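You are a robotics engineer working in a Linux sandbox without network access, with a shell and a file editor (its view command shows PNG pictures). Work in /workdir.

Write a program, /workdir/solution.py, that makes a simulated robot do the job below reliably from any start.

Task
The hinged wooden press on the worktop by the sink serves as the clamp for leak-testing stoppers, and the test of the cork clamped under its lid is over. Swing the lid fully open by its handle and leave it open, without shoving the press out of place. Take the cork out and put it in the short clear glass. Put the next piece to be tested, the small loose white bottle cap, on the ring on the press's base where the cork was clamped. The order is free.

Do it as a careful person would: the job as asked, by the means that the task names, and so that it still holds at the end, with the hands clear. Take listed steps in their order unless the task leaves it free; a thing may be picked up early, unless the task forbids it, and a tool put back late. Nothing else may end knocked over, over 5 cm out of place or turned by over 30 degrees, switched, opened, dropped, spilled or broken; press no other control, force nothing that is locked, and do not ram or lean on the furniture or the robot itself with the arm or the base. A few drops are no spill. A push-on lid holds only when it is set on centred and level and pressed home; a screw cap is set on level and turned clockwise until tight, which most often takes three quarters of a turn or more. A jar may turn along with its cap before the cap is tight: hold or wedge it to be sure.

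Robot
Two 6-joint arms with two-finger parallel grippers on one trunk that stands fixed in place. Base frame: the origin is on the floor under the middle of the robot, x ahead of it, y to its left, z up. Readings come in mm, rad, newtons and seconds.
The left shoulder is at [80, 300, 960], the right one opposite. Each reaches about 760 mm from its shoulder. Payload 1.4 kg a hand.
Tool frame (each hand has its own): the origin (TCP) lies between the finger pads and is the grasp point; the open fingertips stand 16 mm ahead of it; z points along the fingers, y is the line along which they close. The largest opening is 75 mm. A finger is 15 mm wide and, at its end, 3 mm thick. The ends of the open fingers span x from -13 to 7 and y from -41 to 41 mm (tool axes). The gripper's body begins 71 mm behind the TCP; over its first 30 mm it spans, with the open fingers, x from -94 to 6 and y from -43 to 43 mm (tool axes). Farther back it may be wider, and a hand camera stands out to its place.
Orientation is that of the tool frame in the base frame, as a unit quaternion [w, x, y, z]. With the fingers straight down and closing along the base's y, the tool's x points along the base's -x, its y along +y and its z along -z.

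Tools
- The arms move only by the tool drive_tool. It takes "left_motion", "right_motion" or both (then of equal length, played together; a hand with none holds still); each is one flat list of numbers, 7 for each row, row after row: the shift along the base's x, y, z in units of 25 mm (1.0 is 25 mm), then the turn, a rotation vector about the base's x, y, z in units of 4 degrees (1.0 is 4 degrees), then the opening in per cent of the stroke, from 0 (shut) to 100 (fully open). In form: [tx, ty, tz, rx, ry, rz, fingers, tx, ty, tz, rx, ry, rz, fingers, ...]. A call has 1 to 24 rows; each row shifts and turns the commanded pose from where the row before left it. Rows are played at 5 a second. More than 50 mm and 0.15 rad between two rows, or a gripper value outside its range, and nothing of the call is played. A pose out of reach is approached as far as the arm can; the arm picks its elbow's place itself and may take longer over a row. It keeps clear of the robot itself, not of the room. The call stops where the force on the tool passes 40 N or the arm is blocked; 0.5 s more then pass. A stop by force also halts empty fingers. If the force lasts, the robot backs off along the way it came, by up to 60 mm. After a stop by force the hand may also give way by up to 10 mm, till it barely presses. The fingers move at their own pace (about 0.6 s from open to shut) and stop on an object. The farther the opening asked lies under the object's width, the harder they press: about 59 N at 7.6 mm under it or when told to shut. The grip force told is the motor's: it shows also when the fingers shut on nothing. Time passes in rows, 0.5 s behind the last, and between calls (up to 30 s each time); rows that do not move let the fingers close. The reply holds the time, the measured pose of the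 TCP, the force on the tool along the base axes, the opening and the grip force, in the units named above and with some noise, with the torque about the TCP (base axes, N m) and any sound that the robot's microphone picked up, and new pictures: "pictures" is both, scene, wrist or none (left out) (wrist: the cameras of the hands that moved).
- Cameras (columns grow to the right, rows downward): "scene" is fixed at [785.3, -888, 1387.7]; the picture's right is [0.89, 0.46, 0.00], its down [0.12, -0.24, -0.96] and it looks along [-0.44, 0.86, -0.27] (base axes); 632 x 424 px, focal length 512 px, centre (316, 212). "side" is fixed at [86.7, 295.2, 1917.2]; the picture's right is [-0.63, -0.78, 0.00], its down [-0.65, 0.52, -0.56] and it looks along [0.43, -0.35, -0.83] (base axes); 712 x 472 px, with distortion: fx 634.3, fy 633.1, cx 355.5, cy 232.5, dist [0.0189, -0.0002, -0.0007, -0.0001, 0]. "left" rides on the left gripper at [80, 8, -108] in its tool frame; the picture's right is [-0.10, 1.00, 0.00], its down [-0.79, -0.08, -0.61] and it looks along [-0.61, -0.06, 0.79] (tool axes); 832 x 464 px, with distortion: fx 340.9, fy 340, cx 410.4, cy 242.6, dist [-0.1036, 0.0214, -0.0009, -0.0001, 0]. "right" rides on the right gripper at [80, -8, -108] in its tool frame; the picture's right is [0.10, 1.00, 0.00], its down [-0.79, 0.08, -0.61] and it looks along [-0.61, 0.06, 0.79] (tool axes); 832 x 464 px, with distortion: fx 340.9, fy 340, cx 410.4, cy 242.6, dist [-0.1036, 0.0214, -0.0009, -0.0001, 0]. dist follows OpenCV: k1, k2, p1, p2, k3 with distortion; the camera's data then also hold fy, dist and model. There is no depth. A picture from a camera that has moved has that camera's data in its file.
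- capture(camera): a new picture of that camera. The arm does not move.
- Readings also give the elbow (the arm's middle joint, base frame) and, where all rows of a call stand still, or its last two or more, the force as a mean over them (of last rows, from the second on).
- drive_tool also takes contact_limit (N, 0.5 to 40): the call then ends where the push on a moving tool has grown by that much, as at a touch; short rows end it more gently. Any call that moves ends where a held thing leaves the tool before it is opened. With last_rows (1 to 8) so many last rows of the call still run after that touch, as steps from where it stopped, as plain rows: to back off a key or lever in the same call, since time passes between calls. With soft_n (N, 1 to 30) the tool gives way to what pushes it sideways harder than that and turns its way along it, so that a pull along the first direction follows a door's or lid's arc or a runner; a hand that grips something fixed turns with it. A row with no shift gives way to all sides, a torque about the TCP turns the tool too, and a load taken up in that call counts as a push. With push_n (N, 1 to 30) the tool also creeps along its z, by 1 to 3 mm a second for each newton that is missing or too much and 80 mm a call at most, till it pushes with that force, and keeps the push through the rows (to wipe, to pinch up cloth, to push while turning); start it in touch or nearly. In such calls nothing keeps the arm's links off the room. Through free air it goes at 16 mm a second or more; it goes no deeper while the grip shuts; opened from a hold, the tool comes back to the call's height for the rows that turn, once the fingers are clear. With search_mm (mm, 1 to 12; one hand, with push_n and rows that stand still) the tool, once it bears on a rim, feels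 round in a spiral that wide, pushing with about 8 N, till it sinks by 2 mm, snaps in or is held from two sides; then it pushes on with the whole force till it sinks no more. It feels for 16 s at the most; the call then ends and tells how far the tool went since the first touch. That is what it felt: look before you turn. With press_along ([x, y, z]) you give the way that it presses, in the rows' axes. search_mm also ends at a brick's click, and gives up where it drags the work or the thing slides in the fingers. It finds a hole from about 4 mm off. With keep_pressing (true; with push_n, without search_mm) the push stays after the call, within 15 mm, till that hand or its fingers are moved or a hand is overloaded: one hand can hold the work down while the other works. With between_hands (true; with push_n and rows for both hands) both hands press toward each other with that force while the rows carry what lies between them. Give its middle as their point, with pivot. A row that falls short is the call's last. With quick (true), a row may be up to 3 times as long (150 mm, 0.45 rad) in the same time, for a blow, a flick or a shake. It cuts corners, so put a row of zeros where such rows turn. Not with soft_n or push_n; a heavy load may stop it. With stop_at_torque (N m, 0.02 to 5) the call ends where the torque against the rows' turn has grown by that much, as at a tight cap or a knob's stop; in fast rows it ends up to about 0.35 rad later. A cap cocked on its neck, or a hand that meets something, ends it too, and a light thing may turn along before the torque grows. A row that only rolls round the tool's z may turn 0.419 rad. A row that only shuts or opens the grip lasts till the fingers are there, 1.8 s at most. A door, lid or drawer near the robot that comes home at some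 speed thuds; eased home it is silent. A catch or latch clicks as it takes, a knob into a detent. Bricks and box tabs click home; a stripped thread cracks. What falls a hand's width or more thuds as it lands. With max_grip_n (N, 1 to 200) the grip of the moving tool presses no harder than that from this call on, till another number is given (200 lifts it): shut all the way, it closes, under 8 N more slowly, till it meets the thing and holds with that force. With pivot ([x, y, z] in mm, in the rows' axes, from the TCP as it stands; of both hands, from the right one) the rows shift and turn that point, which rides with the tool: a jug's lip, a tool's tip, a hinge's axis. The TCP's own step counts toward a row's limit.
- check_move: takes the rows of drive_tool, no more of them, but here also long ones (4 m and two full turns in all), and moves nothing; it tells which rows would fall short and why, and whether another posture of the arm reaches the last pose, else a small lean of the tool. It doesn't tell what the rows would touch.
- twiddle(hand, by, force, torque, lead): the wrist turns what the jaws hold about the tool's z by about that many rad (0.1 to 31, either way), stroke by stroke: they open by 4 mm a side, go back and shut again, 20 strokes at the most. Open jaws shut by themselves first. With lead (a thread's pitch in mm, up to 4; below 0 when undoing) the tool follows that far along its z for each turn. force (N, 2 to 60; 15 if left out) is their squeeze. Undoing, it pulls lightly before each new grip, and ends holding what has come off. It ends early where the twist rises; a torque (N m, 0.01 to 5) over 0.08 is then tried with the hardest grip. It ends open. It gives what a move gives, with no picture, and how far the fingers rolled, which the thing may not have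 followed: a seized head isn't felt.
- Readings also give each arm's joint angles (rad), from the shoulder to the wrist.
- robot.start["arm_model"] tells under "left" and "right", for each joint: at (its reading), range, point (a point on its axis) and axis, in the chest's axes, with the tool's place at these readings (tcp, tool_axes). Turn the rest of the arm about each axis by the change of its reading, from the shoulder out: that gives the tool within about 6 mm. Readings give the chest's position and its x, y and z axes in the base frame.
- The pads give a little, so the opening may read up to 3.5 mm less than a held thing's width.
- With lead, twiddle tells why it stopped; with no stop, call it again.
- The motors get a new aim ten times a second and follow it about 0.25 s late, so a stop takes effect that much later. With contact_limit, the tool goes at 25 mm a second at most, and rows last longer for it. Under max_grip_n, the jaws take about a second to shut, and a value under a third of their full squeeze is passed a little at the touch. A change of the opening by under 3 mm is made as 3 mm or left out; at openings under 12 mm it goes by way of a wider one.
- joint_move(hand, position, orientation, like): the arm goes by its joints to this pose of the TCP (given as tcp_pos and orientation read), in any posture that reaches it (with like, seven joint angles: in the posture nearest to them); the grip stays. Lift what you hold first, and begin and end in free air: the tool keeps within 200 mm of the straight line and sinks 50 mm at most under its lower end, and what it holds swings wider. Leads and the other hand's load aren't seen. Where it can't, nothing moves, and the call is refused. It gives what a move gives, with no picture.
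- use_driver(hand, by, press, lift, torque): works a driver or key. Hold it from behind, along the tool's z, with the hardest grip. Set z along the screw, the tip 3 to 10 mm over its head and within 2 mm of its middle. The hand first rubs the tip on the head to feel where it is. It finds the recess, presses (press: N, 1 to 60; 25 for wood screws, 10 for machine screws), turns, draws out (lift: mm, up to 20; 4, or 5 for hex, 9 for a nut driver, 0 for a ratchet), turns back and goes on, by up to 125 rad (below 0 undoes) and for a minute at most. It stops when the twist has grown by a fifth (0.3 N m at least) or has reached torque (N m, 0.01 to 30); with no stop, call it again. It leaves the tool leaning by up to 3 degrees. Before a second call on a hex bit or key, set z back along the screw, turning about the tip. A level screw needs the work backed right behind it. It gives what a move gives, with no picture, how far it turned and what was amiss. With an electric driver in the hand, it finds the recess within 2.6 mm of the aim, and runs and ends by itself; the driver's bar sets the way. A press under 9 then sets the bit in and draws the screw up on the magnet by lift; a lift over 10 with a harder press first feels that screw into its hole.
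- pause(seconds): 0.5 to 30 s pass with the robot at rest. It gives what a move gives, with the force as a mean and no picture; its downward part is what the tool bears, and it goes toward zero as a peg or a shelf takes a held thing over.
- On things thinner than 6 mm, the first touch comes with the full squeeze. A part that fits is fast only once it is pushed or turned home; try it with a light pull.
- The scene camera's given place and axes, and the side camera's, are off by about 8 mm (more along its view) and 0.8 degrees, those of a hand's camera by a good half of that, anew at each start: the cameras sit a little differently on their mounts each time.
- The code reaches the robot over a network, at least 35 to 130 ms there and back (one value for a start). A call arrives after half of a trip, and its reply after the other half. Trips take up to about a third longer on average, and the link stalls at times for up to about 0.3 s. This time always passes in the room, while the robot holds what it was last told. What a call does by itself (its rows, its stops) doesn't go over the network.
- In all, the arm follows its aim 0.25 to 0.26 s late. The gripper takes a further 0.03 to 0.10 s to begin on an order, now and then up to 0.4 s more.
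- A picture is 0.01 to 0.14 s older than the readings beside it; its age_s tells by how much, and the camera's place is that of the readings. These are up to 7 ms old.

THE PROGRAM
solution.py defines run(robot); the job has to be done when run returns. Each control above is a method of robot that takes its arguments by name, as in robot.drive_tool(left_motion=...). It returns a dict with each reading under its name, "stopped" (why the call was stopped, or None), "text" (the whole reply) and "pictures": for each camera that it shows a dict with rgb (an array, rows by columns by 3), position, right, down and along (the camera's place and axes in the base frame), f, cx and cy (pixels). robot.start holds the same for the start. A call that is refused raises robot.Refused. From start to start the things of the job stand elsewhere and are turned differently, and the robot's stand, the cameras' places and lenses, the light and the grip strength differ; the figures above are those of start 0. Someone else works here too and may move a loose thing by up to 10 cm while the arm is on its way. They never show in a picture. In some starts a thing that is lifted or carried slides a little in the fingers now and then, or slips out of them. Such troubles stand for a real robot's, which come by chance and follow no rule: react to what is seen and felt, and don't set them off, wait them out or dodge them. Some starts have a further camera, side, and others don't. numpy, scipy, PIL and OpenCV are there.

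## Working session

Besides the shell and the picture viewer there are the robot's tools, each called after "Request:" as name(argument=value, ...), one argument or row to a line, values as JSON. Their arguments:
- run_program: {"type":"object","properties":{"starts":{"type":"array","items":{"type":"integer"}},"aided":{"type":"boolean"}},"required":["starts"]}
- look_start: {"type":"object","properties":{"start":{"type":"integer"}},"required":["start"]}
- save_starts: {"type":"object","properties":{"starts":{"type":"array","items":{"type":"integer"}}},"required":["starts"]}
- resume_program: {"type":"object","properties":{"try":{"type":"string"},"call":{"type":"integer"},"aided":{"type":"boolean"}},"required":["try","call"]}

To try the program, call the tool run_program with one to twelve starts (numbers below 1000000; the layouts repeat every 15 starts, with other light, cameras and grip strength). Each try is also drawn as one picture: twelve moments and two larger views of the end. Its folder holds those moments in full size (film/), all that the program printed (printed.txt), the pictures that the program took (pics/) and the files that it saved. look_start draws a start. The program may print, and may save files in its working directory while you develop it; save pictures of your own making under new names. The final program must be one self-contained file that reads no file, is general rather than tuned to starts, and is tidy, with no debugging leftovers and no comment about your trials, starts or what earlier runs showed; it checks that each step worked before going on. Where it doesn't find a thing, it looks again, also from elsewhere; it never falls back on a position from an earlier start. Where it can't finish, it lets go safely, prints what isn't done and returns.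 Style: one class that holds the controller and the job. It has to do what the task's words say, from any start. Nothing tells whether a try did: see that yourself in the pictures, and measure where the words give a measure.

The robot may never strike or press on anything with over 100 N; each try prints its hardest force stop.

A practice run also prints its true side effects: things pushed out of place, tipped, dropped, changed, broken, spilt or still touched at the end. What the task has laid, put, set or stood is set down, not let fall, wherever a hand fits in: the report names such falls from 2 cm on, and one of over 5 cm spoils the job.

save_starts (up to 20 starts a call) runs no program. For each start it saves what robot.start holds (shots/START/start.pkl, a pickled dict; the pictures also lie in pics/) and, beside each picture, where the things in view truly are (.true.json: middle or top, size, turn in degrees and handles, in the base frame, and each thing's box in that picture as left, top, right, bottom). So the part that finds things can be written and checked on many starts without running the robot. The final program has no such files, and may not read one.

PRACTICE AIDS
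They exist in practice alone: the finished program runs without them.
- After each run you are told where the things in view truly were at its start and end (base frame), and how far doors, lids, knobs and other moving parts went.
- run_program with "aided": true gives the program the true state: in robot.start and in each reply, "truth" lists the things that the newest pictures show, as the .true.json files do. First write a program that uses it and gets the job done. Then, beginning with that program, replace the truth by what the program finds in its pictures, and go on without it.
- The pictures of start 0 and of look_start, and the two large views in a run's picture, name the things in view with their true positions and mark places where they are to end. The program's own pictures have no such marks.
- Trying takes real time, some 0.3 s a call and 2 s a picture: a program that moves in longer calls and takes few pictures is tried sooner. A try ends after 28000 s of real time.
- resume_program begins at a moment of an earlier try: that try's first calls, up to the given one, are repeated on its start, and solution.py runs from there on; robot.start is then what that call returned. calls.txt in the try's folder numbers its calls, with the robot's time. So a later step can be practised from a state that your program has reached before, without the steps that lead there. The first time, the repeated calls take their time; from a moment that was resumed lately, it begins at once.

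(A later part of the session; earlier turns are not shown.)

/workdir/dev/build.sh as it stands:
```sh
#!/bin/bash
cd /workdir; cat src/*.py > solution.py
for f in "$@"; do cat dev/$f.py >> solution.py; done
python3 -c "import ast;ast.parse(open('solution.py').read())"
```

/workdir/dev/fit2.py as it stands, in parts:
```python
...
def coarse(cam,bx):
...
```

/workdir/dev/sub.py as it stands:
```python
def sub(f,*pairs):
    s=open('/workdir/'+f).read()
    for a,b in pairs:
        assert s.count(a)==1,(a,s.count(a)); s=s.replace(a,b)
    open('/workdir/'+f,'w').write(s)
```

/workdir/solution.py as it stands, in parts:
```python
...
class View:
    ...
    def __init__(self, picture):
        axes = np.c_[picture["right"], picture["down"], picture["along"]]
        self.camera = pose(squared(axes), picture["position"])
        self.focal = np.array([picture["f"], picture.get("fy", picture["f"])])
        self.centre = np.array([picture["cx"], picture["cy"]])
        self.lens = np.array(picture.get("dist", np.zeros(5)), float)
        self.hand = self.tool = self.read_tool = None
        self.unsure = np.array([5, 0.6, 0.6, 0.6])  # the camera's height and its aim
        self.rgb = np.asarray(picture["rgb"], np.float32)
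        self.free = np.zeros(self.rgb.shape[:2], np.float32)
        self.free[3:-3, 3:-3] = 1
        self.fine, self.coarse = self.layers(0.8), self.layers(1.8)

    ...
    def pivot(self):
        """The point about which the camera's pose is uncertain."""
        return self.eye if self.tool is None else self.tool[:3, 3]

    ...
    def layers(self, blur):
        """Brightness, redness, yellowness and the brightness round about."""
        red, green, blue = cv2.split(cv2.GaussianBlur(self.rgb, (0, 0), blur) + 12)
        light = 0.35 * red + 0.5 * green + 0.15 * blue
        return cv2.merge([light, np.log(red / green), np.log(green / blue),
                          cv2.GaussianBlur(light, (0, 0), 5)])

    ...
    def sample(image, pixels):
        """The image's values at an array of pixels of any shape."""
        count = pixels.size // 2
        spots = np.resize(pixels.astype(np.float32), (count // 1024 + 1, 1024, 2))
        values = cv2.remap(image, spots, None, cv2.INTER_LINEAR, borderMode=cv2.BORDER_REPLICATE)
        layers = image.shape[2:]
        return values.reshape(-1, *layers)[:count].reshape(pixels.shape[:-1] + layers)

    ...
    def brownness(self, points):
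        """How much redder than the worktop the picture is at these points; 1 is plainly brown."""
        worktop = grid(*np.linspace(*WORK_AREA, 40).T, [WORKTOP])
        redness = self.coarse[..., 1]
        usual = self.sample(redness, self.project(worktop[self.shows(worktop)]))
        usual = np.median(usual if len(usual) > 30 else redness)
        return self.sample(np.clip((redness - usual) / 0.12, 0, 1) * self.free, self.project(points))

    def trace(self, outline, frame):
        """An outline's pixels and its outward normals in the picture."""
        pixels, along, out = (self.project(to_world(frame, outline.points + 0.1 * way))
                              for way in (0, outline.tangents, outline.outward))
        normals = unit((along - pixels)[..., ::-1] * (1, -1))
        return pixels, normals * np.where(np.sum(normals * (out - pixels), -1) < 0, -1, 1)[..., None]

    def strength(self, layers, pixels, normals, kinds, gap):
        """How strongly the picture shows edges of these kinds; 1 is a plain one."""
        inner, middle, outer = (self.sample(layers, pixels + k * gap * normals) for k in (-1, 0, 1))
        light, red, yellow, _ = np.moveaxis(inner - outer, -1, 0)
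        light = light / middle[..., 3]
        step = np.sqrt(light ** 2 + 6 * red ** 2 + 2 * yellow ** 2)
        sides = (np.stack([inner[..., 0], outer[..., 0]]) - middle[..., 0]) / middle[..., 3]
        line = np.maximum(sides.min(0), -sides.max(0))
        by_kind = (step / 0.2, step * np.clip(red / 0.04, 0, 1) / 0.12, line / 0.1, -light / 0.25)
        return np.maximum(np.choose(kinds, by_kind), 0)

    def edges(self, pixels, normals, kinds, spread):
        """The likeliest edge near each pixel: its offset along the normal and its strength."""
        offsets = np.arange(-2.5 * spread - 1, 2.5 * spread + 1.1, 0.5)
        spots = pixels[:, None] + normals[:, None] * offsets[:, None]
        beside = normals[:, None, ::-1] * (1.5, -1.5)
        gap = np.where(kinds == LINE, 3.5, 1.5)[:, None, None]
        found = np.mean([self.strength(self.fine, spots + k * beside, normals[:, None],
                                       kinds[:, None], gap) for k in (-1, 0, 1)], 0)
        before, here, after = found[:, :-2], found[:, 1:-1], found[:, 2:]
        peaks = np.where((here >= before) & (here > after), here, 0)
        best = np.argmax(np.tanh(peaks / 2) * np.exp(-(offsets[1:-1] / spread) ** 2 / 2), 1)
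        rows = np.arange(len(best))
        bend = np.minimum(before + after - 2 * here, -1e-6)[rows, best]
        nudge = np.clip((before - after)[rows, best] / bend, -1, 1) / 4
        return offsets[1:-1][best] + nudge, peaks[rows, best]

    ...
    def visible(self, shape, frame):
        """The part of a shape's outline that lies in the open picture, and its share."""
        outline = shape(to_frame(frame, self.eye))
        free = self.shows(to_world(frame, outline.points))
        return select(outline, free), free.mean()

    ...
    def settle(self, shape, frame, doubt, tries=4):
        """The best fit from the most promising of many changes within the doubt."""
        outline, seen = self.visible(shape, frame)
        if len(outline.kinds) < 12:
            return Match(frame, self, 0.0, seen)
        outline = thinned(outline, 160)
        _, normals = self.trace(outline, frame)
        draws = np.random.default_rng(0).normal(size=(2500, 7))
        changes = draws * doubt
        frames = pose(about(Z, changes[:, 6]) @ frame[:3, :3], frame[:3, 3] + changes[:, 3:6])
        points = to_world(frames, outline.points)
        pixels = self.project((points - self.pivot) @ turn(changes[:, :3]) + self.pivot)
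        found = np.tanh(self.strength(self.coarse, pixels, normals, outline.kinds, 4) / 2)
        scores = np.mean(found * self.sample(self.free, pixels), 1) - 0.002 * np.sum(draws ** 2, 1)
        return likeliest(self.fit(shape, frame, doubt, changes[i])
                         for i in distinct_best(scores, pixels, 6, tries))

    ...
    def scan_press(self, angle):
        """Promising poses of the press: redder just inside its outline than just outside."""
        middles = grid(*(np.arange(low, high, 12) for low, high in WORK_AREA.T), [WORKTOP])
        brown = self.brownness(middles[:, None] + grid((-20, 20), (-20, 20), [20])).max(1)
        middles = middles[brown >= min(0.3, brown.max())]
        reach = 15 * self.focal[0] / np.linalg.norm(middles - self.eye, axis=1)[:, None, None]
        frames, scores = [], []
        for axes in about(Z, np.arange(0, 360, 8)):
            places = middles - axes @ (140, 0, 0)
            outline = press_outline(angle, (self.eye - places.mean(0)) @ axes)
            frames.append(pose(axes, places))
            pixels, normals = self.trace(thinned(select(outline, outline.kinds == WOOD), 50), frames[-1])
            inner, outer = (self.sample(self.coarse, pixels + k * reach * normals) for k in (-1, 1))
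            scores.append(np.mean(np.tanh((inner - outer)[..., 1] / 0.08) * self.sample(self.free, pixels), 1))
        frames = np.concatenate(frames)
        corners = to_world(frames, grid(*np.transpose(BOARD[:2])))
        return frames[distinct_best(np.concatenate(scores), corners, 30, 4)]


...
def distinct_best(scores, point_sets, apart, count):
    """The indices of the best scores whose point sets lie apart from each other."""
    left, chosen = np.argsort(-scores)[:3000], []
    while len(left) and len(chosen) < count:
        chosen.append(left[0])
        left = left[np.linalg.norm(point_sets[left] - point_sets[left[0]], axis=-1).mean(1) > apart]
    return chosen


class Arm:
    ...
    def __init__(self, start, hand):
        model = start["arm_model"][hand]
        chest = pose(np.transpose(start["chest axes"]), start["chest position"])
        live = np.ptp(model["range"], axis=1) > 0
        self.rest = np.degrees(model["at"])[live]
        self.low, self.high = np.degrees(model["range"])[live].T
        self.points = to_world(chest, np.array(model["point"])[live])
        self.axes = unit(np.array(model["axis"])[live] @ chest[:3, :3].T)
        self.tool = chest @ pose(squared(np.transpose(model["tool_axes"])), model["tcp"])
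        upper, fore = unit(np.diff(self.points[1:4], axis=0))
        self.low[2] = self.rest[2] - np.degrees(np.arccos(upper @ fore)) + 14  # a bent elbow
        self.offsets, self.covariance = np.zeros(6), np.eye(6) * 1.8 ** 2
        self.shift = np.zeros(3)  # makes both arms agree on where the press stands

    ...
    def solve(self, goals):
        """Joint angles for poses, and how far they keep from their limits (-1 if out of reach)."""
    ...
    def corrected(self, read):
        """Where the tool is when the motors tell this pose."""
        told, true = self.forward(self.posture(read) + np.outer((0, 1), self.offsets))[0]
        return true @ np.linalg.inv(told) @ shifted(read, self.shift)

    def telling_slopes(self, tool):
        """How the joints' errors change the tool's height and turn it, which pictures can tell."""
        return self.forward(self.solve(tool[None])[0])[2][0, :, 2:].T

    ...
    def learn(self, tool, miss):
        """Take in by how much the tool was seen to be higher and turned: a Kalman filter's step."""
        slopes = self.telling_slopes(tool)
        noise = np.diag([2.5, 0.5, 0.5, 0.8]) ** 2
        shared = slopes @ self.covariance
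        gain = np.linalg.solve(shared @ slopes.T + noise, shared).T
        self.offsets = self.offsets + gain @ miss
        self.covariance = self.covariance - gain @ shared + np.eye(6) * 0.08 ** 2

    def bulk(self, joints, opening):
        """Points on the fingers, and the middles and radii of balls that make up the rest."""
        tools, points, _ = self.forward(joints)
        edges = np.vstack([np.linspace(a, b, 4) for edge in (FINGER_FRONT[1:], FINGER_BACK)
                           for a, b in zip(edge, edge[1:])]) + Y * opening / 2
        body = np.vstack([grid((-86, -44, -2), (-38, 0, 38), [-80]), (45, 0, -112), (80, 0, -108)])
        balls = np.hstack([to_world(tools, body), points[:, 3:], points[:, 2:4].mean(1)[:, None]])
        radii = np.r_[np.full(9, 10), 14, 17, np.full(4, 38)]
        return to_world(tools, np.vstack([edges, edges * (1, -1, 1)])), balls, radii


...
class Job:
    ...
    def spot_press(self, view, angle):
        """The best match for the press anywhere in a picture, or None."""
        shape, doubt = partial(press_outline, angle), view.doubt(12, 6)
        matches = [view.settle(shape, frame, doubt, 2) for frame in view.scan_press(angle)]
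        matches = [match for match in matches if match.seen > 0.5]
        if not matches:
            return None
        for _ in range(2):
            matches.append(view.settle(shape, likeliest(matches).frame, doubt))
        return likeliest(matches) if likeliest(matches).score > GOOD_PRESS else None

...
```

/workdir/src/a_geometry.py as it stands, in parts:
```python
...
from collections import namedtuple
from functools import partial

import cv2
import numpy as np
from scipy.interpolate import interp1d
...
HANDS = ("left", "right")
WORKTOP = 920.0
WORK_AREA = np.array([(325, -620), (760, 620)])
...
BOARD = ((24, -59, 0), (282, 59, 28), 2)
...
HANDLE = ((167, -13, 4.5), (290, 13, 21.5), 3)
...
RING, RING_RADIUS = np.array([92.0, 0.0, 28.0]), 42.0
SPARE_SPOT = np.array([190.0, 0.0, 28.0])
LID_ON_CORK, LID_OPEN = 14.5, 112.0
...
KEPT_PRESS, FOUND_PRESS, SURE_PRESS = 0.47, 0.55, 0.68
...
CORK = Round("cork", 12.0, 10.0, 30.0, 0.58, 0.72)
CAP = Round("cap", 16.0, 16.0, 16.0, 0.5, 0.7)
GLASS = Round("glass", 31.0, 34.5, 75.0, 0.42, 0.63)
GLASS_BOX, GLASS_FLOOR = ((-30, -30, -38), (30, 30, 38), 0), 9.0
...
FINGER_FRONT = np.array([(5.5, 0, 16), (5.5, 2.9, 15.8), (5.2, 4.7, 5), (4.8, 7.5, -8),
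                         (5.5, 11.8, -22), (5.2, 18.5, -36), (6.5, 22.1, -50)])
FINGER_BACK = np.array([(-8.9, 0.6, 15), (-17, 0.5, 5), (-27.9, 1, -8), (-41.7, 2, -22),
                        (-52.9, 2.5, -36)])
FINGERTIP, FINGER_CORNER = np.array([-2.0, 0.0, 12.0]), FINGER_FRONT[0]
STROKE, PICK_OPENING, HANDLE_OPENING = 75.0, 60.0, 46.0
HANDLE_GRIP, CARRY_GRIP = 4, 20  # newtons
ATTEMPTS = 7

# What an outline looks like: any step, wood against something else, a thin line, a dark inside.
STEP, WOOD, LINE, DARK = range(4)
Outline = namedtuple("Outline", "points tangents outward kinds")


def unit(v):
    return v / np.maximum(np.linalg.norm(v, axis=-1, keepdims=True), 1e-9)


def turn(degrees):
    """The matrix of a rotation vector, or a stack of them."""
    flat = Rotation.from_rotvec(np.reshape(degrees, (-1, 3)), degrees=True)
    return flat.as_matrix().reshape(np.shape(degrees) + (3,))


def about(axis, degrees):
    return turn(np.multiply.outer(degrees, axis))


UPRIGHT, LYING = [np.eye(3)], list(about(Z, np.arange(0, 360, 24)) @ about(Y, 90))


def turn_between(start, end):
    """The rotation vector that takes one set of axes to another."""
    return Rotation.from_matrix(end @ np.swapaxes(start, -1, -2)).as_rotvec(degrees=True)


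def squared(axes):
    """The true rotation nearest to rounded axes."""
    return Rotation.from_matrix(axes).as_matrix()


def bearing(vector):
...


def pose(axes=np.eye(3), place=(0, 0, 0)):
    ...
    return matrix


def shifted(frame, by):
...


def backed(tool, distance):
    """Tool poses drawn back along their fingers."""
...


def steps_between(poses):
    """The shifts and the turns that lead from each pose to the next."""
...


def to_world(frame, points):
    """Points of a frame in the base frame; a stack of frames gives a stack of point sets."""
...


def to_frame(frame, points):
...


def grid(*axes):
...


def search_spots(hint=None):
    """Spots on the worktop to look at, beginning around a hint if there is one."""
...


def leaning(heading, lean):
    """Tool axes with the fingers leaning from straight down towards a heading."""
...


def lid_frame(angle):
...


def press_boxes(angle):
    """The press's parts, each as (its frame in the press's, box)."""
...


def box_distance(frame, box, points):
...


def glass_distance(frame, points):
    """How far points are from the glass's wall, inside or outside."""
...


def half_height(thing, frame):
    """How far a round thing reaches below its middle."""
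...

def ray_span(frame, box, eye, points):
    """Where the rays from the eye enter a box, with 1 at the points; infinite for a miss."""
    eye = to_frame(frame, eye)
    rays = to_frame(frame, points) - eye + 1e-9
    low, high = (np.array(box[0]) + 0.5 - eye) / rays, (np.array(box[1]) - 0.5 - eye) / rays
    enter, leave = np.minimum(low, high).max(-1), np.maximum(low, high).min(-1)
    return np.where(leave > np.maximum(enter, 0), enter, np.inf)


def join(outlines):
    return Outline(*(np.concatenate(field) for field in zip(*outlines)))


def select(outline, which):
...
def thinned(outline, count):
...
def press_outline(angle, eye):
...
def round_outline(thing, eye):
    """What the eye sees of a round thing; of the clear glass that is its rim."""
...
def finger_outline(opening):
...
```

```bash
cd /workdir; cp -r src dev/src_v4; cd dev; python3 - <<'EOF'
from sub import sub
sub('src/a_geometry.py',
('''from functools import partial

''','''from functools import partial
from types import SimpleNamespace

'''),
('''STEP, WOOD, LINE, DARK = range(4)
Outline = namedtuple("Outline", "points tangents outward kinds")


def unit(v):
''','''STEP, WOOD, LINE, DARK = range(4)

Outline = namedtuple("Outline", "points tangents outward kinds")
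Match = namedtuple("Match", "frame view score seen")
Plan = namedtuple("Plan", "cost hand path")
Hold = namedtuple("Hold", "hand thing frame width")


# ---- geometry ----

def unit(v):
'''),
('''STROKE, PICK_OPENING, HANDLE_OPENING = 75.0, 60.0, 46.0
''','''STROKE, PICK_OPENING, HANDLE_OPENING = 75.0, 60.0, 46.0
JOINT_PLAY = np.array([0.17, 0.65, 0.5, 0.45, 0.3, 0.25])  # what friction holds each back by
'''),
('''UPRIGHT, LYING = [np.eye(3)], list(about(Z, np.arange(0, 360, 24)) @ about(Y, 90))


''',''),
('''def ray_span(frame, box, eye, points):''','''def is_lying(frame):
    return abs(frame[2, 2]) < 0.7


def ray_span(frame, box, eye, points):'''),
('''def join(outlines):''','''# ---- outlines ----

def join(outlines):'''),
)
EOF
cd /workdir
cat > src/b_view.py <<'EOF'

# ---- pictures ----

def make_view(picture):
    """A picture with its camera's pose, the doubt about that, and a mask of its open part."""
    axes = np.c_[picture["right"], picture["down"], picture["along"]]
    rgb = np.asarray(picture["rgb"], np.float32)
    free = np.zeros(rgb.shape[:2], np.float32)
    free[3:-3, 3:-3] = 1
    return SimpleNamespace(
        camera=pose(squared(axes), picture["position"]),
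        unsure=np.array([5, 0.6, 0.6, 0.6]),  # the camera's height and its aim
        focal=np.array([picture["f"], picture.get("fy", picture["f"])]),
        centre=np.array([picture["cx"], picture["cy"]]),
        lens=np.array(picture.get("dist", np.zeros(5)), float),
        fine=colour_layers(rgb, 0.8), coarse=colour_layers(rgb, 1.8), free=free,
        hand=None, tool=None, read_tool=None)


def colour_layers(rgb, blur):
    """Brightness, redness, yellowness and the brightness round about."""
    red, green, blue = cv2.split(cv2.GaussianBlur(rgb, (0, 0), blur) + 12)
    light = 0.35 * red + 0.5 * green + 0.15 * blue
    return cv2.merge([light, np.log(red / green), np.log(green / blue),
                      cv2.GaussianBlur(light, (0, 0), 5)])


def eye_of(view):
    return view.camera[:3, 3]


def pivot_of(view):
    """The point about which the camera's pose is uncertain."""
    return eye_of(view) if view.tool is None else view.tool[:3, 3]


def doubt_in(view, level, yaw):
    """The doubt about a thing's pose, with the camera's own, in the form that fit() takes."""
    return np.r_[view.unsure[1:], level, level, view.unsure[0], yaw]


def project(view, points):
    local = to_frame(view.camera, points)
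    depth = np.maximum(local[..., 2], 1e-3)
    x, y = np.clip(local[..., 0] / depth, -3, 3), np.clip(local[..., 1] / depth, -3, 3)
    k1, k2, p1, p2, k3 = view.lens
    square = x * x + y * y
    gain = 1 + square * (k1 + square * (k2 + square * k3)) + 2 * p1 * y + 2 * p2 * x
    bent = np.stack([x * gain + p2 * square, y * gain + p1 * square], -1)
    return bent * view.focal + view.centre


def mask_fingers(view, opening):
    finger = np.vstack([FINGER_FRONT, FINGER_BACK, [(7, 25, -62), (7, 20, -80), (-60, 0, -80)]])
    covers = [(finger + Y * opening / 2) * (1, side, 1) for side in (-1, 1)]
    covers.append(grid((-60, 7), (-45, 45), (-56, -80)))
    for cover in covers:
        hull = cv2.convexHull(project(view, to_world(view.tool, cover)).astype(np.int32))
        cv2.fillConvexPoly(view.free, hull, 0)
        cv2.polylines(view.free, [hull], True, 0, 7)


def sample(image, pixels):
    """The image's values at an array of pixels of any shape."""
    count = pixels.size // 2
    spots = np.resize(pixels.astype(np.float32), (count // 1024 + 1, 1024, 2))
    values = cv2.remap(image, spots, None, cv2.INTER_LINEAR, borderMode=cv2.BORDER_REPLICATE)
    layers = image.shape[2:]
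    return values.reshape(-1, *layers)[:count].reshape(pixels.shape[:-1] + layers)


def shows(view, points):
    return sample(view.free, project(view, points)) > 0.5


def brownness(view, points):
    """How much redder than the worktop the picture is at these points; 1 is plainly brown."""
    worktop = grid(*np.linspace(*WORK_AREA, 40).T, [WORKTOP])
    redness = view.coarse[..., 1]
    usual = sample(redness, project(view, worktop[shows(view, worktop)]))
    usual = np.median(usual if len(usual) > 30 else redness)
    return sample(np.clip((redness - usual) / 0.12, 0, 1) * view.free, project(view, points))


def trace(view, outline, frame):
    """An outline's pixels and its outward normals in the picture."""
    pixels, along, out = (project(view, to_world(frame, outline.points + 0.1 * way))
                          for way in (0, outline.tangents, outline.outward))
    normals = unit((along - pixels)[..., ::-1] * (1, -1))
    inward = np.sum(normals * (out - pixels), -1, keepdims=True) < 0
    return pixels, np.where(inward, -normals, normals)


def edge_strength(layers, pixels, normals, kinds, gap):
    """How strongly the picture shows edges of these kinds; 1 is a plain one."""
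    inner, middle, outer = (sample(layers, pixels + k * gap * normals) for k in (-1, 0, 1))
    light, red, yellow, _ = np.moveaxis(inner - outer, -1, 0)
    light = light / middle[..., 3]
    step = np.sqrt(light ** 2 + 6 * red ** 2 + 2 * yellow ** 2)
    sides = (np.stack([inner[..., 0], outer[..., 0]]) - middle[..., 0]) / middle[..., 3]
    line = np.maximum(sides.min(0), -sides.max(0))
    by_kind = (step / 0.2, step * np.clip(red / 0.04, 0, 1) / 0.12, line / 0.08, -light / 0.25)
    return np.maximum(np.choose(kinds, by_kind), 0)


def nearest_edges(view, pixels, normals, kinds, spread):
    """The likeliest edge near each pixel: its offset along the normal and its strength."""
    offsets = np.arange(-2.5 * spread - 1, 2.5 * spread + 1.1, 0.5)
    spots = pixels[:, None] + normals[:, None] * offsets[:, None]
    beside = normals[:, None, ::-1] * (1.5, -1.5)
    gap = np.where(kinds == LINE, 3.5, 1.5)[:, None, None]
    found = np.mean([edge_strength(view.fine, spots + k * beside, normals[:, None],
                                   kinds[:, None], gap) for k in (-1, 0, 1)], 0)
    before, here, after = found[:, :-2], found[:, 1:-1], found[:, 2:]
    peaks = np.where((here >= before) & (here > after), here, 0)
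    best = np.argmax(np.tanh(peaks / 2) * np.exp(-(offsets[1:-1] / spread) ** 2 / 2), 1)
    rows = np.arange(len(best))
    bend = np.minimum(before + after - 2 * here, -1e-6)[rows, best]
    nudge = np.clip((before - after)[rows, best] / bend, -1, 1) / 4
    return offsets[1:-1][best] + nudge, peaks[rows, best]


def varied(view, frame, change):
    """The view turned about its pivot, and the frame shifted and turned about the vertical."""
    view, swing, pivot = copy.copy(view), turn(change[:3]), pivot_of(view)
    view.camera = pose(swing, pivot - swing @ pivot) @ view.camera
    return view, pose(about(Z, change[6]) @ frame[:3, :3], frame[:3, 3] + change[3:6])


def visible(view, shape, frame):
    """The part of a shape's outline that lies in the open picture, and its share."""
    outline = shape(to_frame(frame, eye_of(view)))
    free = shows(view, to_world(frame, outline.points))
    return select(outline, free), free.mean()


def fit(view, shape, frame, doubt, change):
    """Lay a shape (eye -> outline) on the picture's edges, beginning with a change.

    doubt holds the standard deviations of the seven changes that varied() takes.
    """
    doubt = np.maximum(doubt, 1e-3)
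    for spread in (6, 4, 2.5, 1.5, 1, 1, None):
        turned, placed = varied(view, frame, change)
        outline, seen = visible(turned, shape, placed)
        if len(outline.kinds) < 12:
            return Match(placed, turned, 0.0, seen)
        pixels, normals = trace(turned, outline, placed)
        offsets, strength = nearest_edges(turned, pixels, normals, outline.kinds, spread or 1)
        trust = np.minimum(strength, 1) ** 2
        if spread is None:
            return Match(placed, turned, np.mean(trust * np.exp(-(offsets / 1.5) ** 2)), seen)
        slopes = []
        for nudge in np.eye(7) * 0.01:
            nudged, moved = varied(view, frame, change + nudge)
            motion = project(nudged, to_world(moved, outline.points)) - pixels
            slopes.append(np.sum(motion * normals, 1) / 0.01)
        slopes, step = np.array(slopes), np.zeros(7)
        for _ in range(4):
            misfit = (offsets - step @ slopes) / spread
            weighted = slopes * trust / (1 + misfit ** 2) ** 2 / (1.5 * spread) ** 2
            step = np.linalg.solve(weighted @ slopes.T + np.diag(doubt ** -2),
                                   weighted @ offsets - change / doubt ** 2)
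        change = change + step


def settle(view, shape, frame, doubt, tries=4):
    """The best fit from the most promising of many changes within the doubt."""
    outline, seen = visible(view, shape, frame)
    if len(outline.kinds) < 12:
        return Match(frame, view, 0.0, seen)
    outline, pivot = thinned(outline, 160), pivot_of(view)
    _, normals = trace(view, outline, frame)
    draws = np.random.default_rng(0).normal(size=(2500, 7))
    changes = draws * doubt
    frames = pose(about(Z, changes[:, 6]) @ frame[:3, :3], frame[:3, 3] + changes[:, 3:6])
    points = to_world(frames, outline.points)
    pixels = project(view, (points - pivot) @ turn(changes[:, :3]) + pivot)
    found = np.tanh(edge_strength(view.coarse, pixels, normals, outline.kinds, 4) / 2)
    scores = np.mean(found * sample(view.free, pixels), 1) - 0.002 * np.sum(draws ** 2, 1)
    return likeliest(fit(view, shape, frame, doubt, changes[i])
                     for i in distinct_best(scores, pixels, 6, tries))


def guess_round(view, thing, attitude, support, admits):
    """Promising poses of a round thing that rests at a height, among the admitted places."""
    eye, height = eye_of(view), support + half_height(thing, attitude)
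    rays = grid(np.arange(-1.3, 1.3, 0.01), np.arange(-0.8, 0.8, 0.01), [1])
    rays = rays @ view.camera[:3, :3].T
    rays = rays[unit(rays)[:, 2] < -0.25]
    places = eye + rays * (height - eye[2]) / rays[:, 2:]
    near = np.linalg.norm(places - eye, axis=1) < 520
    places = places[near & shows(view, places) & admits(places)]
    frames = pose(about(Z, bearing(eye - places)) @ attitude, places)
    outline = thinned(round_outline(thing, np.array([250, 0, eye[2] - height]) @ attitude), 40)
    pixels, normals = trace(view, outline, frames)
    free = sample(view.free, pixels)
    found = np.tanh(edge_strength(view.coarse, pixels, normals, outline.kinds, 4))
    scores = np.sum(found * free, 1) / np.maximum(free.sum(1), 0.8 * free.shape[1])
    return frames[distinct_best(scores, pixels, 10, 5)]


def guess_press(view, angle):
    """Promising poses of the press: redder just inside its outline than just outside."""
    middles = grid(*(np.arange(low, high, 12) for low, high in WORK_AREA.T), [WORKTOP])
    brown = brownness(view, middles[:, None] + grid((-20, 20), (-20, 20), [20])).max(1)
    middles = middles[brown >= min(0.3, brown.max())]
    reach = 15 * view.focal[0] / np.linalg.norm(middles - eye_of(view), axis=1)[:, None, None]
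    frames, scores = [], []
    for axes in about(Z, np.arange(0, 360, 8)):
        places = middles - axes @ (140, 0, 0)
        frames.append(pose(axes, places))
        outline = press_outline(angle, (eye_of(view) - places.mean(0)) @ axes)
        outline = thinned(select(outline, outline.kinds == WOOD), 50)
        pixels, normals = trace(view, outline, frames[-1])
        inner, outer = (sample(view.coarse, pixels + k * reach * normals) for k in (-1, 1))
        redder = np.tanh((inner - outer)[..., 1] / 0.08)
        scores.append(np.mean(redder * sample(view.free, pixels), 1))
    frames = np.concatenate(frames)
    corners = to_world(frames, grid(*np.transpose(BOARD[:2])))
    return frames[distinct_best(np.concatenate(scores), corners, 30, 4)]


def distinct_best(scores, point_sets, apart, count):
    """The indices of the best scores whose point sets lie apart from each other."""
    left, chosen = np.argsort(-scores)[:3000], []
    while len(left) and len(chosen) < count:
        chosen.append(left[0])
        left = left[np.linalg.norm(point_sets[left] - point_sets[left[0]], axis=-1).mean(1) > apart]
    return chosen


def likeliest(matches):
    return max(matches, key=lambda match: match.score)


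def match_press(view, angle):
    """The best match for the press anywhere in a picture, or None."""
    shape, doubt = partial(press_outline, angle), doubt_in(view, 12, 6)
    matches = [settle(view, shape, frame, doubt, 2) for frame in guess_press(view, angle)]
    matches = [match for match in matches if match.seen > 0.5]
    if not matches:
        return None
    for _ in range(2):
        matches.append(settle(view, shape, likeliest(matches).frame, doubt))
    return likeliest(matches) if likeliest(matches).score > FOUND_PRESS else None


def match_round(view, thing, frames):
    """The matches near these poses that have the thing's outline and colour."""
    matches = []
    for frame in frames:
        match = settle(view, partial(round_outline, thing), frame, doubt_in(view, 6, 8), 2)
        if match.score < thing.least_score or match.seen < 0.55:
            continue
        top = match.frame[:3, 3] + grid((-4, 0, 4), (-4, 0, 4), [half_height(thing, match.frame)])
        if thing is GLASS or (brownness(match.view, top).mean() > 0.4) == (thing is CORK):
            matches.append(match)
    return matches

EOF
cat > src/c_arm.py <<'EOF'

# ---- arms ----

def make_arm(start, hand):
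    """An arm's geometry, and what is known of the errors in its joints' readings."""
    model = start["arm_model"][hand]
    chest = pose(np.transpose(start["chest axes"]), start["chest position"])
    live = np.ptp(model["range"], axis=1) > 0
    rest, (low, high) = np.degrees(model["at"])[live], np.degrees(model["range"])[live].T
    points = to_world(chest, np.array(model["point"])[live])
    upper, fore = unit(np.diff(points[1:4], axis=0))
    low[2] = rest[2] - np.degrees(np.arccos(upper @ fore)) + 14  # a bent elbow
    return SimpleNamespace(
        rest=rest, low=low, high=high, points=points,
        axes=unit(np.array(model["axis"])[live] @ chest[:3, :3].T),
        tool=chest @ pose(squared(np.transpose(model["tool_axes"])), model["tcp"]),
        offsets=np.zeros(6), covariance=np.eye(6) * 1.8 ** 2,
        shift=np.zeros(3))  # makes both arms agree on where the press stands


def heading_to(arm, place):
    return bearing(place - arm.points[0])


def forward(arm, joints):
    """For many postures: the tool's pose, the joints' places, and how each joint moves the tool."""
    swing, shift = np.tile(np.eye(3), (len(joints), 1, 1)), arm.shift
    points, axes = [], []
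    for point, axis, angles in zip(arm.points, arm.axes, (joints - arm.rest).T):
        points.append(swing @ point + shift)
        axes.append(swing @ axis)
        swing = swing @ about(axis, angles)
        shift = points[-1] - swing @ point
    tools, points, axes = pose(swing, shift) @ arm.tool, np.stack(points, 1), np.stack(axes, 1)
    slopes = np.dstack([np.radians(np.cross(axes, tools[:, None, :3, 3] - points)), axes])
    return tools, points, slopes


def inverse(arm, goals):
    """Postures for many poses, and how far they keep from the limits (-1 if out of reach)."""
    joints = np.tile(arm.rest, (len(goals), 1))
    swing = heading_to(arm, goals[:, :3, 3]) - heading_to(arm, arm.tool[:3, 3])
    joints[:, 0] += arm.axes[0, 2] * swing
    joints[:, 1:] = (35, 85, 5, 90, 0)
    active, weights = np.arange(len(goals)), np.repeat([1, 3], 3)
    for _ in range(25):
        tools, _, slopes = forward(arm, joints[active])
        slopes = slopes * weights
        miss = np.c_[goals[active, :3, 3] - tools[:, :3, 3],
                     turn_between(tools[:, :3, :3], goals[active, :3, :3])] * weights
        pull = (slopes @ miss[..., None])[..., 0]
        slopes[np.where(pull < 0, joints[active] <= arm.low, joints[active] >= arm.high)] = 0
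        step = np.linalg.solve(slopes @ slopes.transpose(0, 2, 1) + 0.02 * np.eye(6),
                               slopes @ miss[..., None])[..., 0]
        step /= np.maximum(np.abs(step).max(1, keepdims=True) / 25, 1)
        joints[active] = np.clip(joints[active] + step, arm.low, arm.high)
        active = active[np.linalg.norm(miss, axis=1) > 0.3]
        if not len(active):
            break
    # Near full stretch small moves take large turns, so the elbow's slack counts for less.
    slack = np.minimum((joints - arm.low) / (1, 1, 2.5, 1, 1, 1), arm.high - joints).min(1)
    slack[active] = -1
    return joints, slack


def posture(arm, read):
    """The joint angles that go with a pose that the motors tell."""
    return inverse(arm, shifted(read, arm.shift)[None])[0][0]


def corrected(arm, read):
    """Where the tool is when the motors tell this pose."""
    told, true = forward(arm, posture(arm, read) + np.outer((0, 1), arm.offsets))[0]
    return true @ np.linalg.inv(told) @ shifted(read, arm.shift)


def telling_slopes(arm, tool):
    """How the joints' errors change the tool's height and turn it, which pictures can tell."""
    return forward(arm, inverse(arm, tool[None])[0])[2][0, :, 2:].T


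def tool_doubt(arm, tool):
    slopes = telling_slopes(arm, tool)
    return np.hypot(np.sqrt(np.diag(slopes @ arm.covariance @ slopes.T)), (2.5, 0.6, 0.6, 0.6))


def learn_offsets(arm, tool, miss):
    """Take in by how much the tool was seen to be higher and turned: a Kalman filter's step."""
    slopes = telling_slopes(arm, tool)
    noise = np.diag([2.5, 0.5, 0.5, 0.8]) ** 2
    shared = slopes @ arm.covariance
    gain = np.linalg.solve(shared @ slopes.T + noise, shared).T
    arm.offsets = arm.offsets + gain @ miss
    arm.covariance = arm.covariance - gain @ shared + np.eye(6) * 0.08 ** 2


def bulk(arm, joints, opening):
    """Points on the fingers, and the middles and radii of balls that make up the rest."""
    tools, points, _ = forward(arm, joints)
    edges = np.vstack([np.linspace(a, b, 4) for edge in (FINGER_FRONT[1:], FINGER_BACK)
                       for a, b in zip(edge, edge[1:])]) + Y * opening / 2
    body = np.vstack([grid((-86, -44, -2), (-38, 0, 38), [-80]), (45, 0, -112), (80, 0, -108)])
    balls = np.hstack([to_world(tools, body), points[:, 3:], points[:, 2:4].mean(1)[:, None]])
    radii = np.r_[np.full(9, 10), 14, 17, np.full(4, 38)]
    return to_world(tools, np.vstack([edges, edges * (1, -1, 1)])), balls, radii


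EOF
cat > src/d_job.py <<'EOF'
class Setback(Exception):
    """A step did not work out and may be tried again."""


class Job:
    """The controller and the job."""

    def __init__(self, robot):
        self.robot = robot
        self.reading = dict(robot.start)
        self.fixed_cameras = [name for name in robot.start["pictures"] if name not in HANDS]
        self.arms = {hand: make_arm(robot.start, hand) for hand in HANDS}
        self.command = {hand: self.read_posture(hand) for hand in HANDS}
        self.opening = dict.fromkeys(HANDS, STROKE)
        self.told_mount, self.mount, self.mount_score = {}, {}, {}
        for hand in HANDS:
            camera = make_view(robot.start["pictures"][hand]).camera
            self.told_mount[hand] = self.mount[hand] = np.linalg.inv(self.read_pose(hand)) @ camera
            self.mount_score[hand] = 0.5
            self.hand_view(hand, robot.start)
        self.working = None  # the hand that is not parked
        self.press, self.lid, self.press_lost = None, LID_ON_CORK, False
        self.places, self.hints = {}, {}  # things' poses, and where lost things were last
        self.dead_ends = []  # places where a thing was not to be had
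        self.hold = None

    # ---- moving ----

    def read_pose(self, hand):
        w, *vector = self.reading[f"{hand}_orientation"]
        return pose(Rotation.from_quat([*vector, w]).as_matrix(), self.reading[f"{hand}_tcp_pos"])

    def read_posture(self, hand):
        return posture(self.arms[hand], self.read_pose(hand))

    def tool(self, hand):
        return corrected(self.arms[hand], self.read_pose(hand))

    def drive(self, hand, commands, pace=18, **options):
        """Ease through postures at up to so many mm a row, and watch for stops and a lost load."""
        arm = self.arms[hand]
        nodes = np.vstack([self.command[hand], commands])
        shifts, turns = steps_between(forward(arm, nodes)[0])
        lengths = np.max([np.linalg.norm(shifts, axis=1) / pace, np.linalg.norm(turns, axis=1) / 7,
                          np.abs(np.diff(nodes, axis=0)).max(1) * 4 / pace], 0)
        marks = np.r_[0, np.cumsum(lengths + 1e-6)]
        calls = 1 + int(marks[-1] / 15)
        eased = (1 - np.cos(np.linspace(0, np.pi, 2 + int(1.55 * marks[-1] / calls)))) / 2
        for call in range(calls):
            part = interp1d(marks / marks[-1], nodes, axis=0)((call + eased) / calls)
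            shifts, turns = steps_between(forward(arm, part)[0])
            fingers = np.full(len(turns), 100 * self.opening[hand] / STROKE)
            rows = np.c_[shifts / 25, turns / 4, fingers].ravel().tolist()
            reply = self.robot.drive_tool(**{f"{hand}_motion": rows}, **options)
            self.reading.update(reply)
            fell_short = reply["stopped"] or any("reach" in name for name in reply)
            self.command[hand] = self.read_posture(hand) if fell_short else part[-1]
            if reply["stopped"]:
                self.reading.update(self.robot.pause(seconds=1))
            self.check_hold()
            if reply["stopped"]:
                raise Setback(f"the {hand} hand was stopped: {reply['stopped']}")

    def check_hold(self):
        if self.hold and self.reading[f"{self.hold.hand}_opening"] < self.hold.width / 2:
            lost, self.hold = self.hold, None
            self.hints[lost.thing] = self.tool(lost.hand)[:3, 3]
            raise Setback(f"the {lost.thing.name} slipped out of the fingers")

    def steer(self, hand, postures, pace=18):
        """Go through postures, telling each joint to go farther by what holds it back."""
        arm = self.arms[hand]
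        here, goals = self.read_posture(hand), postures - arm.offsets
        way = np.clip(np.diff(goals, axis=0, prepend=[here]) / 0.2, -1, 1)
        lag = self.command[hand] - here
        steady = lag - np.clip(lag, -1.4 * JOINT_PLAY, 1.4 * JOINT_PLAY)
        self.drive(hand, np.clip(goals + way * JOINT_PLAY + steady, arm.low, arm.high), pace)

    def glide(self, hand, goal, within=None):
        """Go straight to a pose; with a tolerance, make up for what the arm misses it by."""
        for _ in range(3 if within else 1):
            (shift,), (swing,) = steps_between(np.array([self.tool(hand), goal]))
            if within and np.linalg.norm(shift) < within:
                break
            left = np.linspace(1, 0, 2 + int(np.linalg.norm(shift) / 15))[1:, None]
            path = pose(turn(-left * swing) @ goal[:3, :3], goal[:3, 3] - left * shift)
            self.steer(hand, inverse(self.arms[hand], path)[0])

    def travel(self, hand, goal):
        """Go to a pose by the joints, on a curve that bulges away from what is in the way."""
        if self.working not in (None, hand):
            self.park(self.working)
        self.working, arm = hand, self.arms[hand]
        start, end = inverse(arm, np.array([self.tool(hand), goal]))[0]
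        sizes = np.linspace(0, 16, 160)
        bulges = np.random.default_rng(0).normal(size=(len(sizes), 1, 6)) * sizes[:, None, None]
        share = np.linspace(0, 1, 17)[1:, None]
        curves = start + share * (end - start) + 4 * share * (1 - share) * bulges
        curves = np.clip(curves, arm.low, arm.high)
        tight = self.tightness(hand, curves.reshape(-1, 6), STROKE, 40, 35).reshape(len(curves), -1)
        best = np.argmin(np.mean(tight ** 3, 1) + np.linalg.norm(bulges, axis=(1, 2)) / 400)
        if tight[best, 1:-2].max() >= 1:
            raise Setback(f"the {hand} hand has no free way")
        self.steer(hand, curves[best], 26 if self.hold else 40)

    def park(self, hand):
        """Draw a hand back to where it is out of the way and overlooks the worktop."""
        base = self.arms[hand].points[0]
        heading = -10 * np.sign(base[1])
        place = (*(base + about(Z, heading) @ X * 250)[:2], WORKTOP + 185)
        self.working = None
        self.opening[hand] = 0 if self.hold and self.hold.hand == hand else STROKE
        self.travel(hand, pose(leaning(heading, 36), place))
        self.working = None

    def grip(self, hand, opening, **options):
        """Move the fingers, wait till they rest and return their opening."""
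        self.opening[hand] = opening
        before = np.inf
        for _ in range(6):
            self.drive(hand, self.command[hand], **options)
            now = self.reading[f"{hand}_opening"]
            if abs(now - opening) < 1 or abs(now - before) < 0.7:
                break
            before = now
        return now

    # ---- planning ----

    def distance(self, points, lid, handled):
        """How far points are from everything known, but for the thing being handled."""
        gaps = [points[..., 2] - WORKTOP]
        if self.press is not None:
            gaps += [box_distance(self.press @ frame, box, points)
                     for frame, box in press_boxes(lid) if box is not handled]
        for thing, frame in self.places.items():
            if thing is GLASS:
                gaps.append(glass_distance(frame, points))
            elif thing is not handled:
                gaps.append(np.linalg.norm(points - frame[:3, 3], axis=-1) - 18)
        return np.min(gaps, 0)

    def tightness(self, hand, joints, opening, finger_room, body_room=20, lid=None, handled=None):
        """How much of the room it should have the arm lacks in each posture; 1 is a touch."""
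        lid = self.lid if lid is None else lid
        fingers, balls, radii = bulk(self.arms[hand], joints, opening)
        fingers, balls = (self.distance(points, lid, handled) for points in (fingers, balls))
        room = np.minimum(fingers.min(1) / finger_room, (balls - radii).min(1) / body_room)
        return np.maximum(1 - room, 0)

    def choose(self, hand, paths, dislike, opening, finger_room, handled=None, lid=None):
        """The path that best keeps clear of things and of the joints' limits."""
        count, length = paths.shape[:2]
        joints, slack = inverse(self.arms[hand], paths.reshape(-1, 4, 4))
        tight = self.tightness(hand, joints, opening, np.resize(finger_room, len(joints)),
                               lid=lid if lid is None else np.tile(lid, count), handled=handled)
        strain = 3 * tight ** 2 + np.maximum(1 - slack / 12, 0) ** 2
        strain[(slack < 0) | (tight >= 1)] = np.inf
        cost = strain.reshape(count, length).max(1) + dislike
        return Plan(cost.min(), hand, paths[np.argmin(cost)])

    @staticmethod
    def best(plans, purpose):
        plan = min(plans, key=lambda plan: plan.cost)
        if np.isinf(plan.cost):
            raise Setback(f"no hand can {purpose}")
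        return plan

    def plan_look(self, hand, spot, height):
        side, lean, back = grid((-30, 0, 30), np.arange(20, 61, 5), (130, 170, 210, 260)).T
        poses = backed(pose(leaning(heading_to(self.arms[hand], spot) + side, lean), spot), back)
        too_low = np.maximum(WORKTOP + height - poses[:, 2, 3], 0)
        dislike = (side / 60) ** 2 + ((back - 190) / 150) ** 2 + lean / 60 + too_low / 10
        return self.choose(hand, poses[:, None], dislike + 0.3 * (hand != self.working), STROKE, 45)

    def plan_swing(self, hand):
        """A way to hold the handle from the side through the swing, in the press's frame."""
        angles = np.linspace(self.lid, LID_OPEN - 8, 25)
        share = np.linspace(0, 1, len(angles))
        ways = grid((-1, 1), (210, 225, 240), (-25, -15, -5, 5), (5, 15, 25, 35), (0, 10, 20, 30))
        side, radius, first, last, roll = ways.T[:, :, None]
        slant = first + (last - first) * share
        dip = roll * share - 12 * (1 - share)  # at first the wrist is held above the glass's height
        axes = about(X, 90 - 90 * side) @ about(-Z, side * slant) @ about(X, side * dip)
        places = radius[..., None] * X + Z * (HANDLE[0][2] + HANDLE[1][2]) / 2
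        swings = backed(self.press @ lid_frame(angles) @ pose(axes @ np.c_[-X, Z, Y], places), -3)
        paths = np.hstack([backed(swings[:, :1], 75), swings[:, ::3], backed(swings[:, -1:], 60)])
        lids = np.r_[self.lid, angles[::3], LID_OPEN]
        dislike = ((roll / 45) ** 2 + (first / 90) ** 2 + (last / 90) ** 2).ravel()
        plan = self.choose(hand, paths, dislike, HANDLE_OPENING, 15, HANDLE, lids)
        chosen = np.argmin(np.abs(paths - plan.path).sum((1, 2, 3)))
        return plan._replace(path=np.linalg.inv(self.press) @ swings[chosen])

    def grasp(self, thing, axes):
        """The tool pose that takes a standing thing by its top, and a lying one low down."""
        frame = self.places[thing]
        places = frame[:3, 3] - axes @ FINGERTIP
        foot = frame[2, 3] - half_height(thing, frame)
        lowest = foot + max(3.5, thing.height * abs(frame[2, 2]) - 13.5)
        places[..., 2] = lowest - (axes @ FINGER_CORNER)[..., 2]
        return pose(axes, places)

    def plan_pick(self, hand, thing, liked_lean):
        frame = self.places[thing]
        heading = heading_to(self.arms[hand], frame[:3, 3])
        sides = np.arange(-60, 61, 10)
        if is_lying(frame):  # it is taken along or across its axis
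            sides = bearing(frame[:3, 2]) - heading + grid((-6, 0, 6), (0, 90, 180, 270)).sum(1)
            sides = (sides + 180) % 360 - 180
        side, lean = grid(sides, np.arange(14, 67, 2)).T
        paths = backed(self.grasp(thing, leaning(heading + side, lean))[:, None], (70, 35, 0))
        dislike = (side / 50) ** 2 + ((lean - liked_lean) / 15) ** 2
        return self.choose(hand, paths, dislike, PICK_OPENING, (20, 8, 3), thing)

    @staticmethod
    def rest_pose(hold, spot, axes):
        """The tool pose that rests the held thing on a spot."""
        carried = pose(axes) @ hold.frame
        places = spot - carried[..., :3, 3]
        places[..., 2] = np.maximum(places[..., 2] + half_height(hold.thing, carried),
                                    spot[2] + 2 - (axes @ FINGER_CORNER)[..., 2])
        return pose(axes, places)

    def plan_set_down(self, hold, spot):
        side, lean = grid(np.arange(-40, 41, 10), np.arange(14, 67, 1)).T
        axes = leaning(heading_to(self.arms[hold.hand], spot) + side, lean)
        paths = backed(self.rest_pose(hold, spot, axes)[:, None], (60, 30, 0))
        tilt = np.degrees(np.arcsin(np.minimum(np.abs((axes @ hold.frame[:3, 2])[:, 2]), 1)))
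        dislike = (side / 50) ** 2 + (np.minimum(tilt, 90 - tilt) / 10) ** 2
        return self.choose(hold.hand, paths, dislike, hold.width + 12, (20, 8, 2), hold.thing)

    def plan_into_glass(self, hold):
        """The way in that brings the cork lowest while the fingers still fit."""
        rim = self.places[GLASS][:3, 3] + Z * GLASS.height / 2
        side, lean, ahead, depth = grid((-20, 0, 20), np.arange(17, 58, 4), np.arange(-9, 13, 3),
                                        np.arange(5, 30, 2)).T
        heading = heading_to(self.arms[hold.hand], rim) + side
        places = rim + about(Z, heading) @ X * ahead[:, None] - np.outer(depth, Z)
        goals = pose(leaning(heading, lean), places)
        above = shifted(goals, np.outer(depth + 55, Z))
        paths = np.stack([above, shifted(goals, 15 * Z), goals], 1)
        dislike = (side / 50) ** 2 + ((goals @ hold.frame)[:, 2, 3] - WORKTOP) / 10
        return self.choose(hold.hand, paths, dislike, hold.width + 3.5, (20, 2, 2), CORK)

    def plan_fetch(self, hand, thing):
        """A way to take a thing such that the same hand can bring it where it belongs."""
        frame = np.linalg.inv(self.grasp(thing, leaning(0, 40))) @ self.places[thing]
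        hold = Hold(hand, thing, frame, 2 * thing.foot_radius)
        if thing is CORK:
            onward = self.plan_into_glass(hold)
        else:
            onward = self.plan_set_down(hold, self.ring())
        plan = self.plan_pick(hand, thing, max(40, np.degrees(np.arccos(-onward.path[-1, 2, 2]))))
        return plan._replace(cost=plan.cost + onward.cost)

    # ---- seeing ----

    def hand_view(self, hand, reply):
        """A hand's picture, with its camera set right by where it shows the fingers."""
        view = make_view(reply["pictures"][hand])
        opening = self.reading[f"{hand}_opening"]
        view.hand = hand
        view.tool = view.read_tool = view.camera @ np.linalg.inv(self.told_mount[hand])
        if self.mount_score[hand] < 0.8 and opening > STROKE / 2:
            match = settle(view, lambda eye: finger_outline(opening), view.tool,
                           np.array([0.3, 0.3, 0.3, 4, 4, 4, 0]))
            if match.score > self.mount_score[hand]:
                self.mount[hand] = np.linalg.inv(match.frame) @ match.view.camera
                self.mount_score[hand] = match.score
        self.set_right(view)
        mask_fingers(view, opening)
        return view

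    def set_right(self, view):
        """Give a hand's view the pose that follows from what is known of that arm's errors."""
        arm = self.arms[view.hand]
        view.tool = corrected(arm, view.read_tool)
        view.camera, view.unsure = view.tool @ self.mount[view.hand], tool_doubt(arm, view.tool)

    def look(self, camera):
        reply = self.robot.capture(camera=camera)
        if camera in HANDS:
            return self.hand_view(camera, reply)
        return make_view(reply["pictures"][camera])

    def observe(self, hand):
        """A hand's view, set right by the press if that is in sight."""
        view = self.look(hand)
        if self.press is not None:
            self.sight_press(view, least_seen=0.4)
        return view

    def turn_to(self, spot, height=125):
        """Bring a hand's camera to bear on a spot, and return that hand."""
        hands = [self.hold.hand] if self.hold else HANDS
        plan = self.best([self.plan_look(hand, spot, height) for hand in hands], "look there")
        self.opening[plan.hand] = 0 if self.hold else STROKE
        self.travel(plan.hand, plan.path[0])
        return plan.hand

    def find_press(self):
        """Find the press afresh: by the fixed cameras, which best tell its turn, else by a hand."""
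        self.withdraw()
        elsewhere = ([self.turn_to(spot, 190)] for spot in search_spots())
        for cameras in itertools.chain([self.fixed_cameras, HANDS[:1], HANDS[1:]], elsewhere):
            views = [self.look(camera) for camera in cameras]
            for angle in dict.fromkeys((self.lid, LID_ON_CORK, LID_OPEN)):
                matches = list(filter(None, (match_press(view, angle) for view in views)))
                if matches:
                    mean = np.average([match.frame for match in matches], 0,
                                      [match.score - FOUND_PRESS for match in matches])
                    self.press = pose(squared(mean[:3, :3]), (*mean[:2, 3], WORKTOP))
                    self.lid, self.press_lost = angle, False
                    return
        raise Setback("the press is not to be seen")

    def sight_press(self, view, angles=(), least_seen=0.25):
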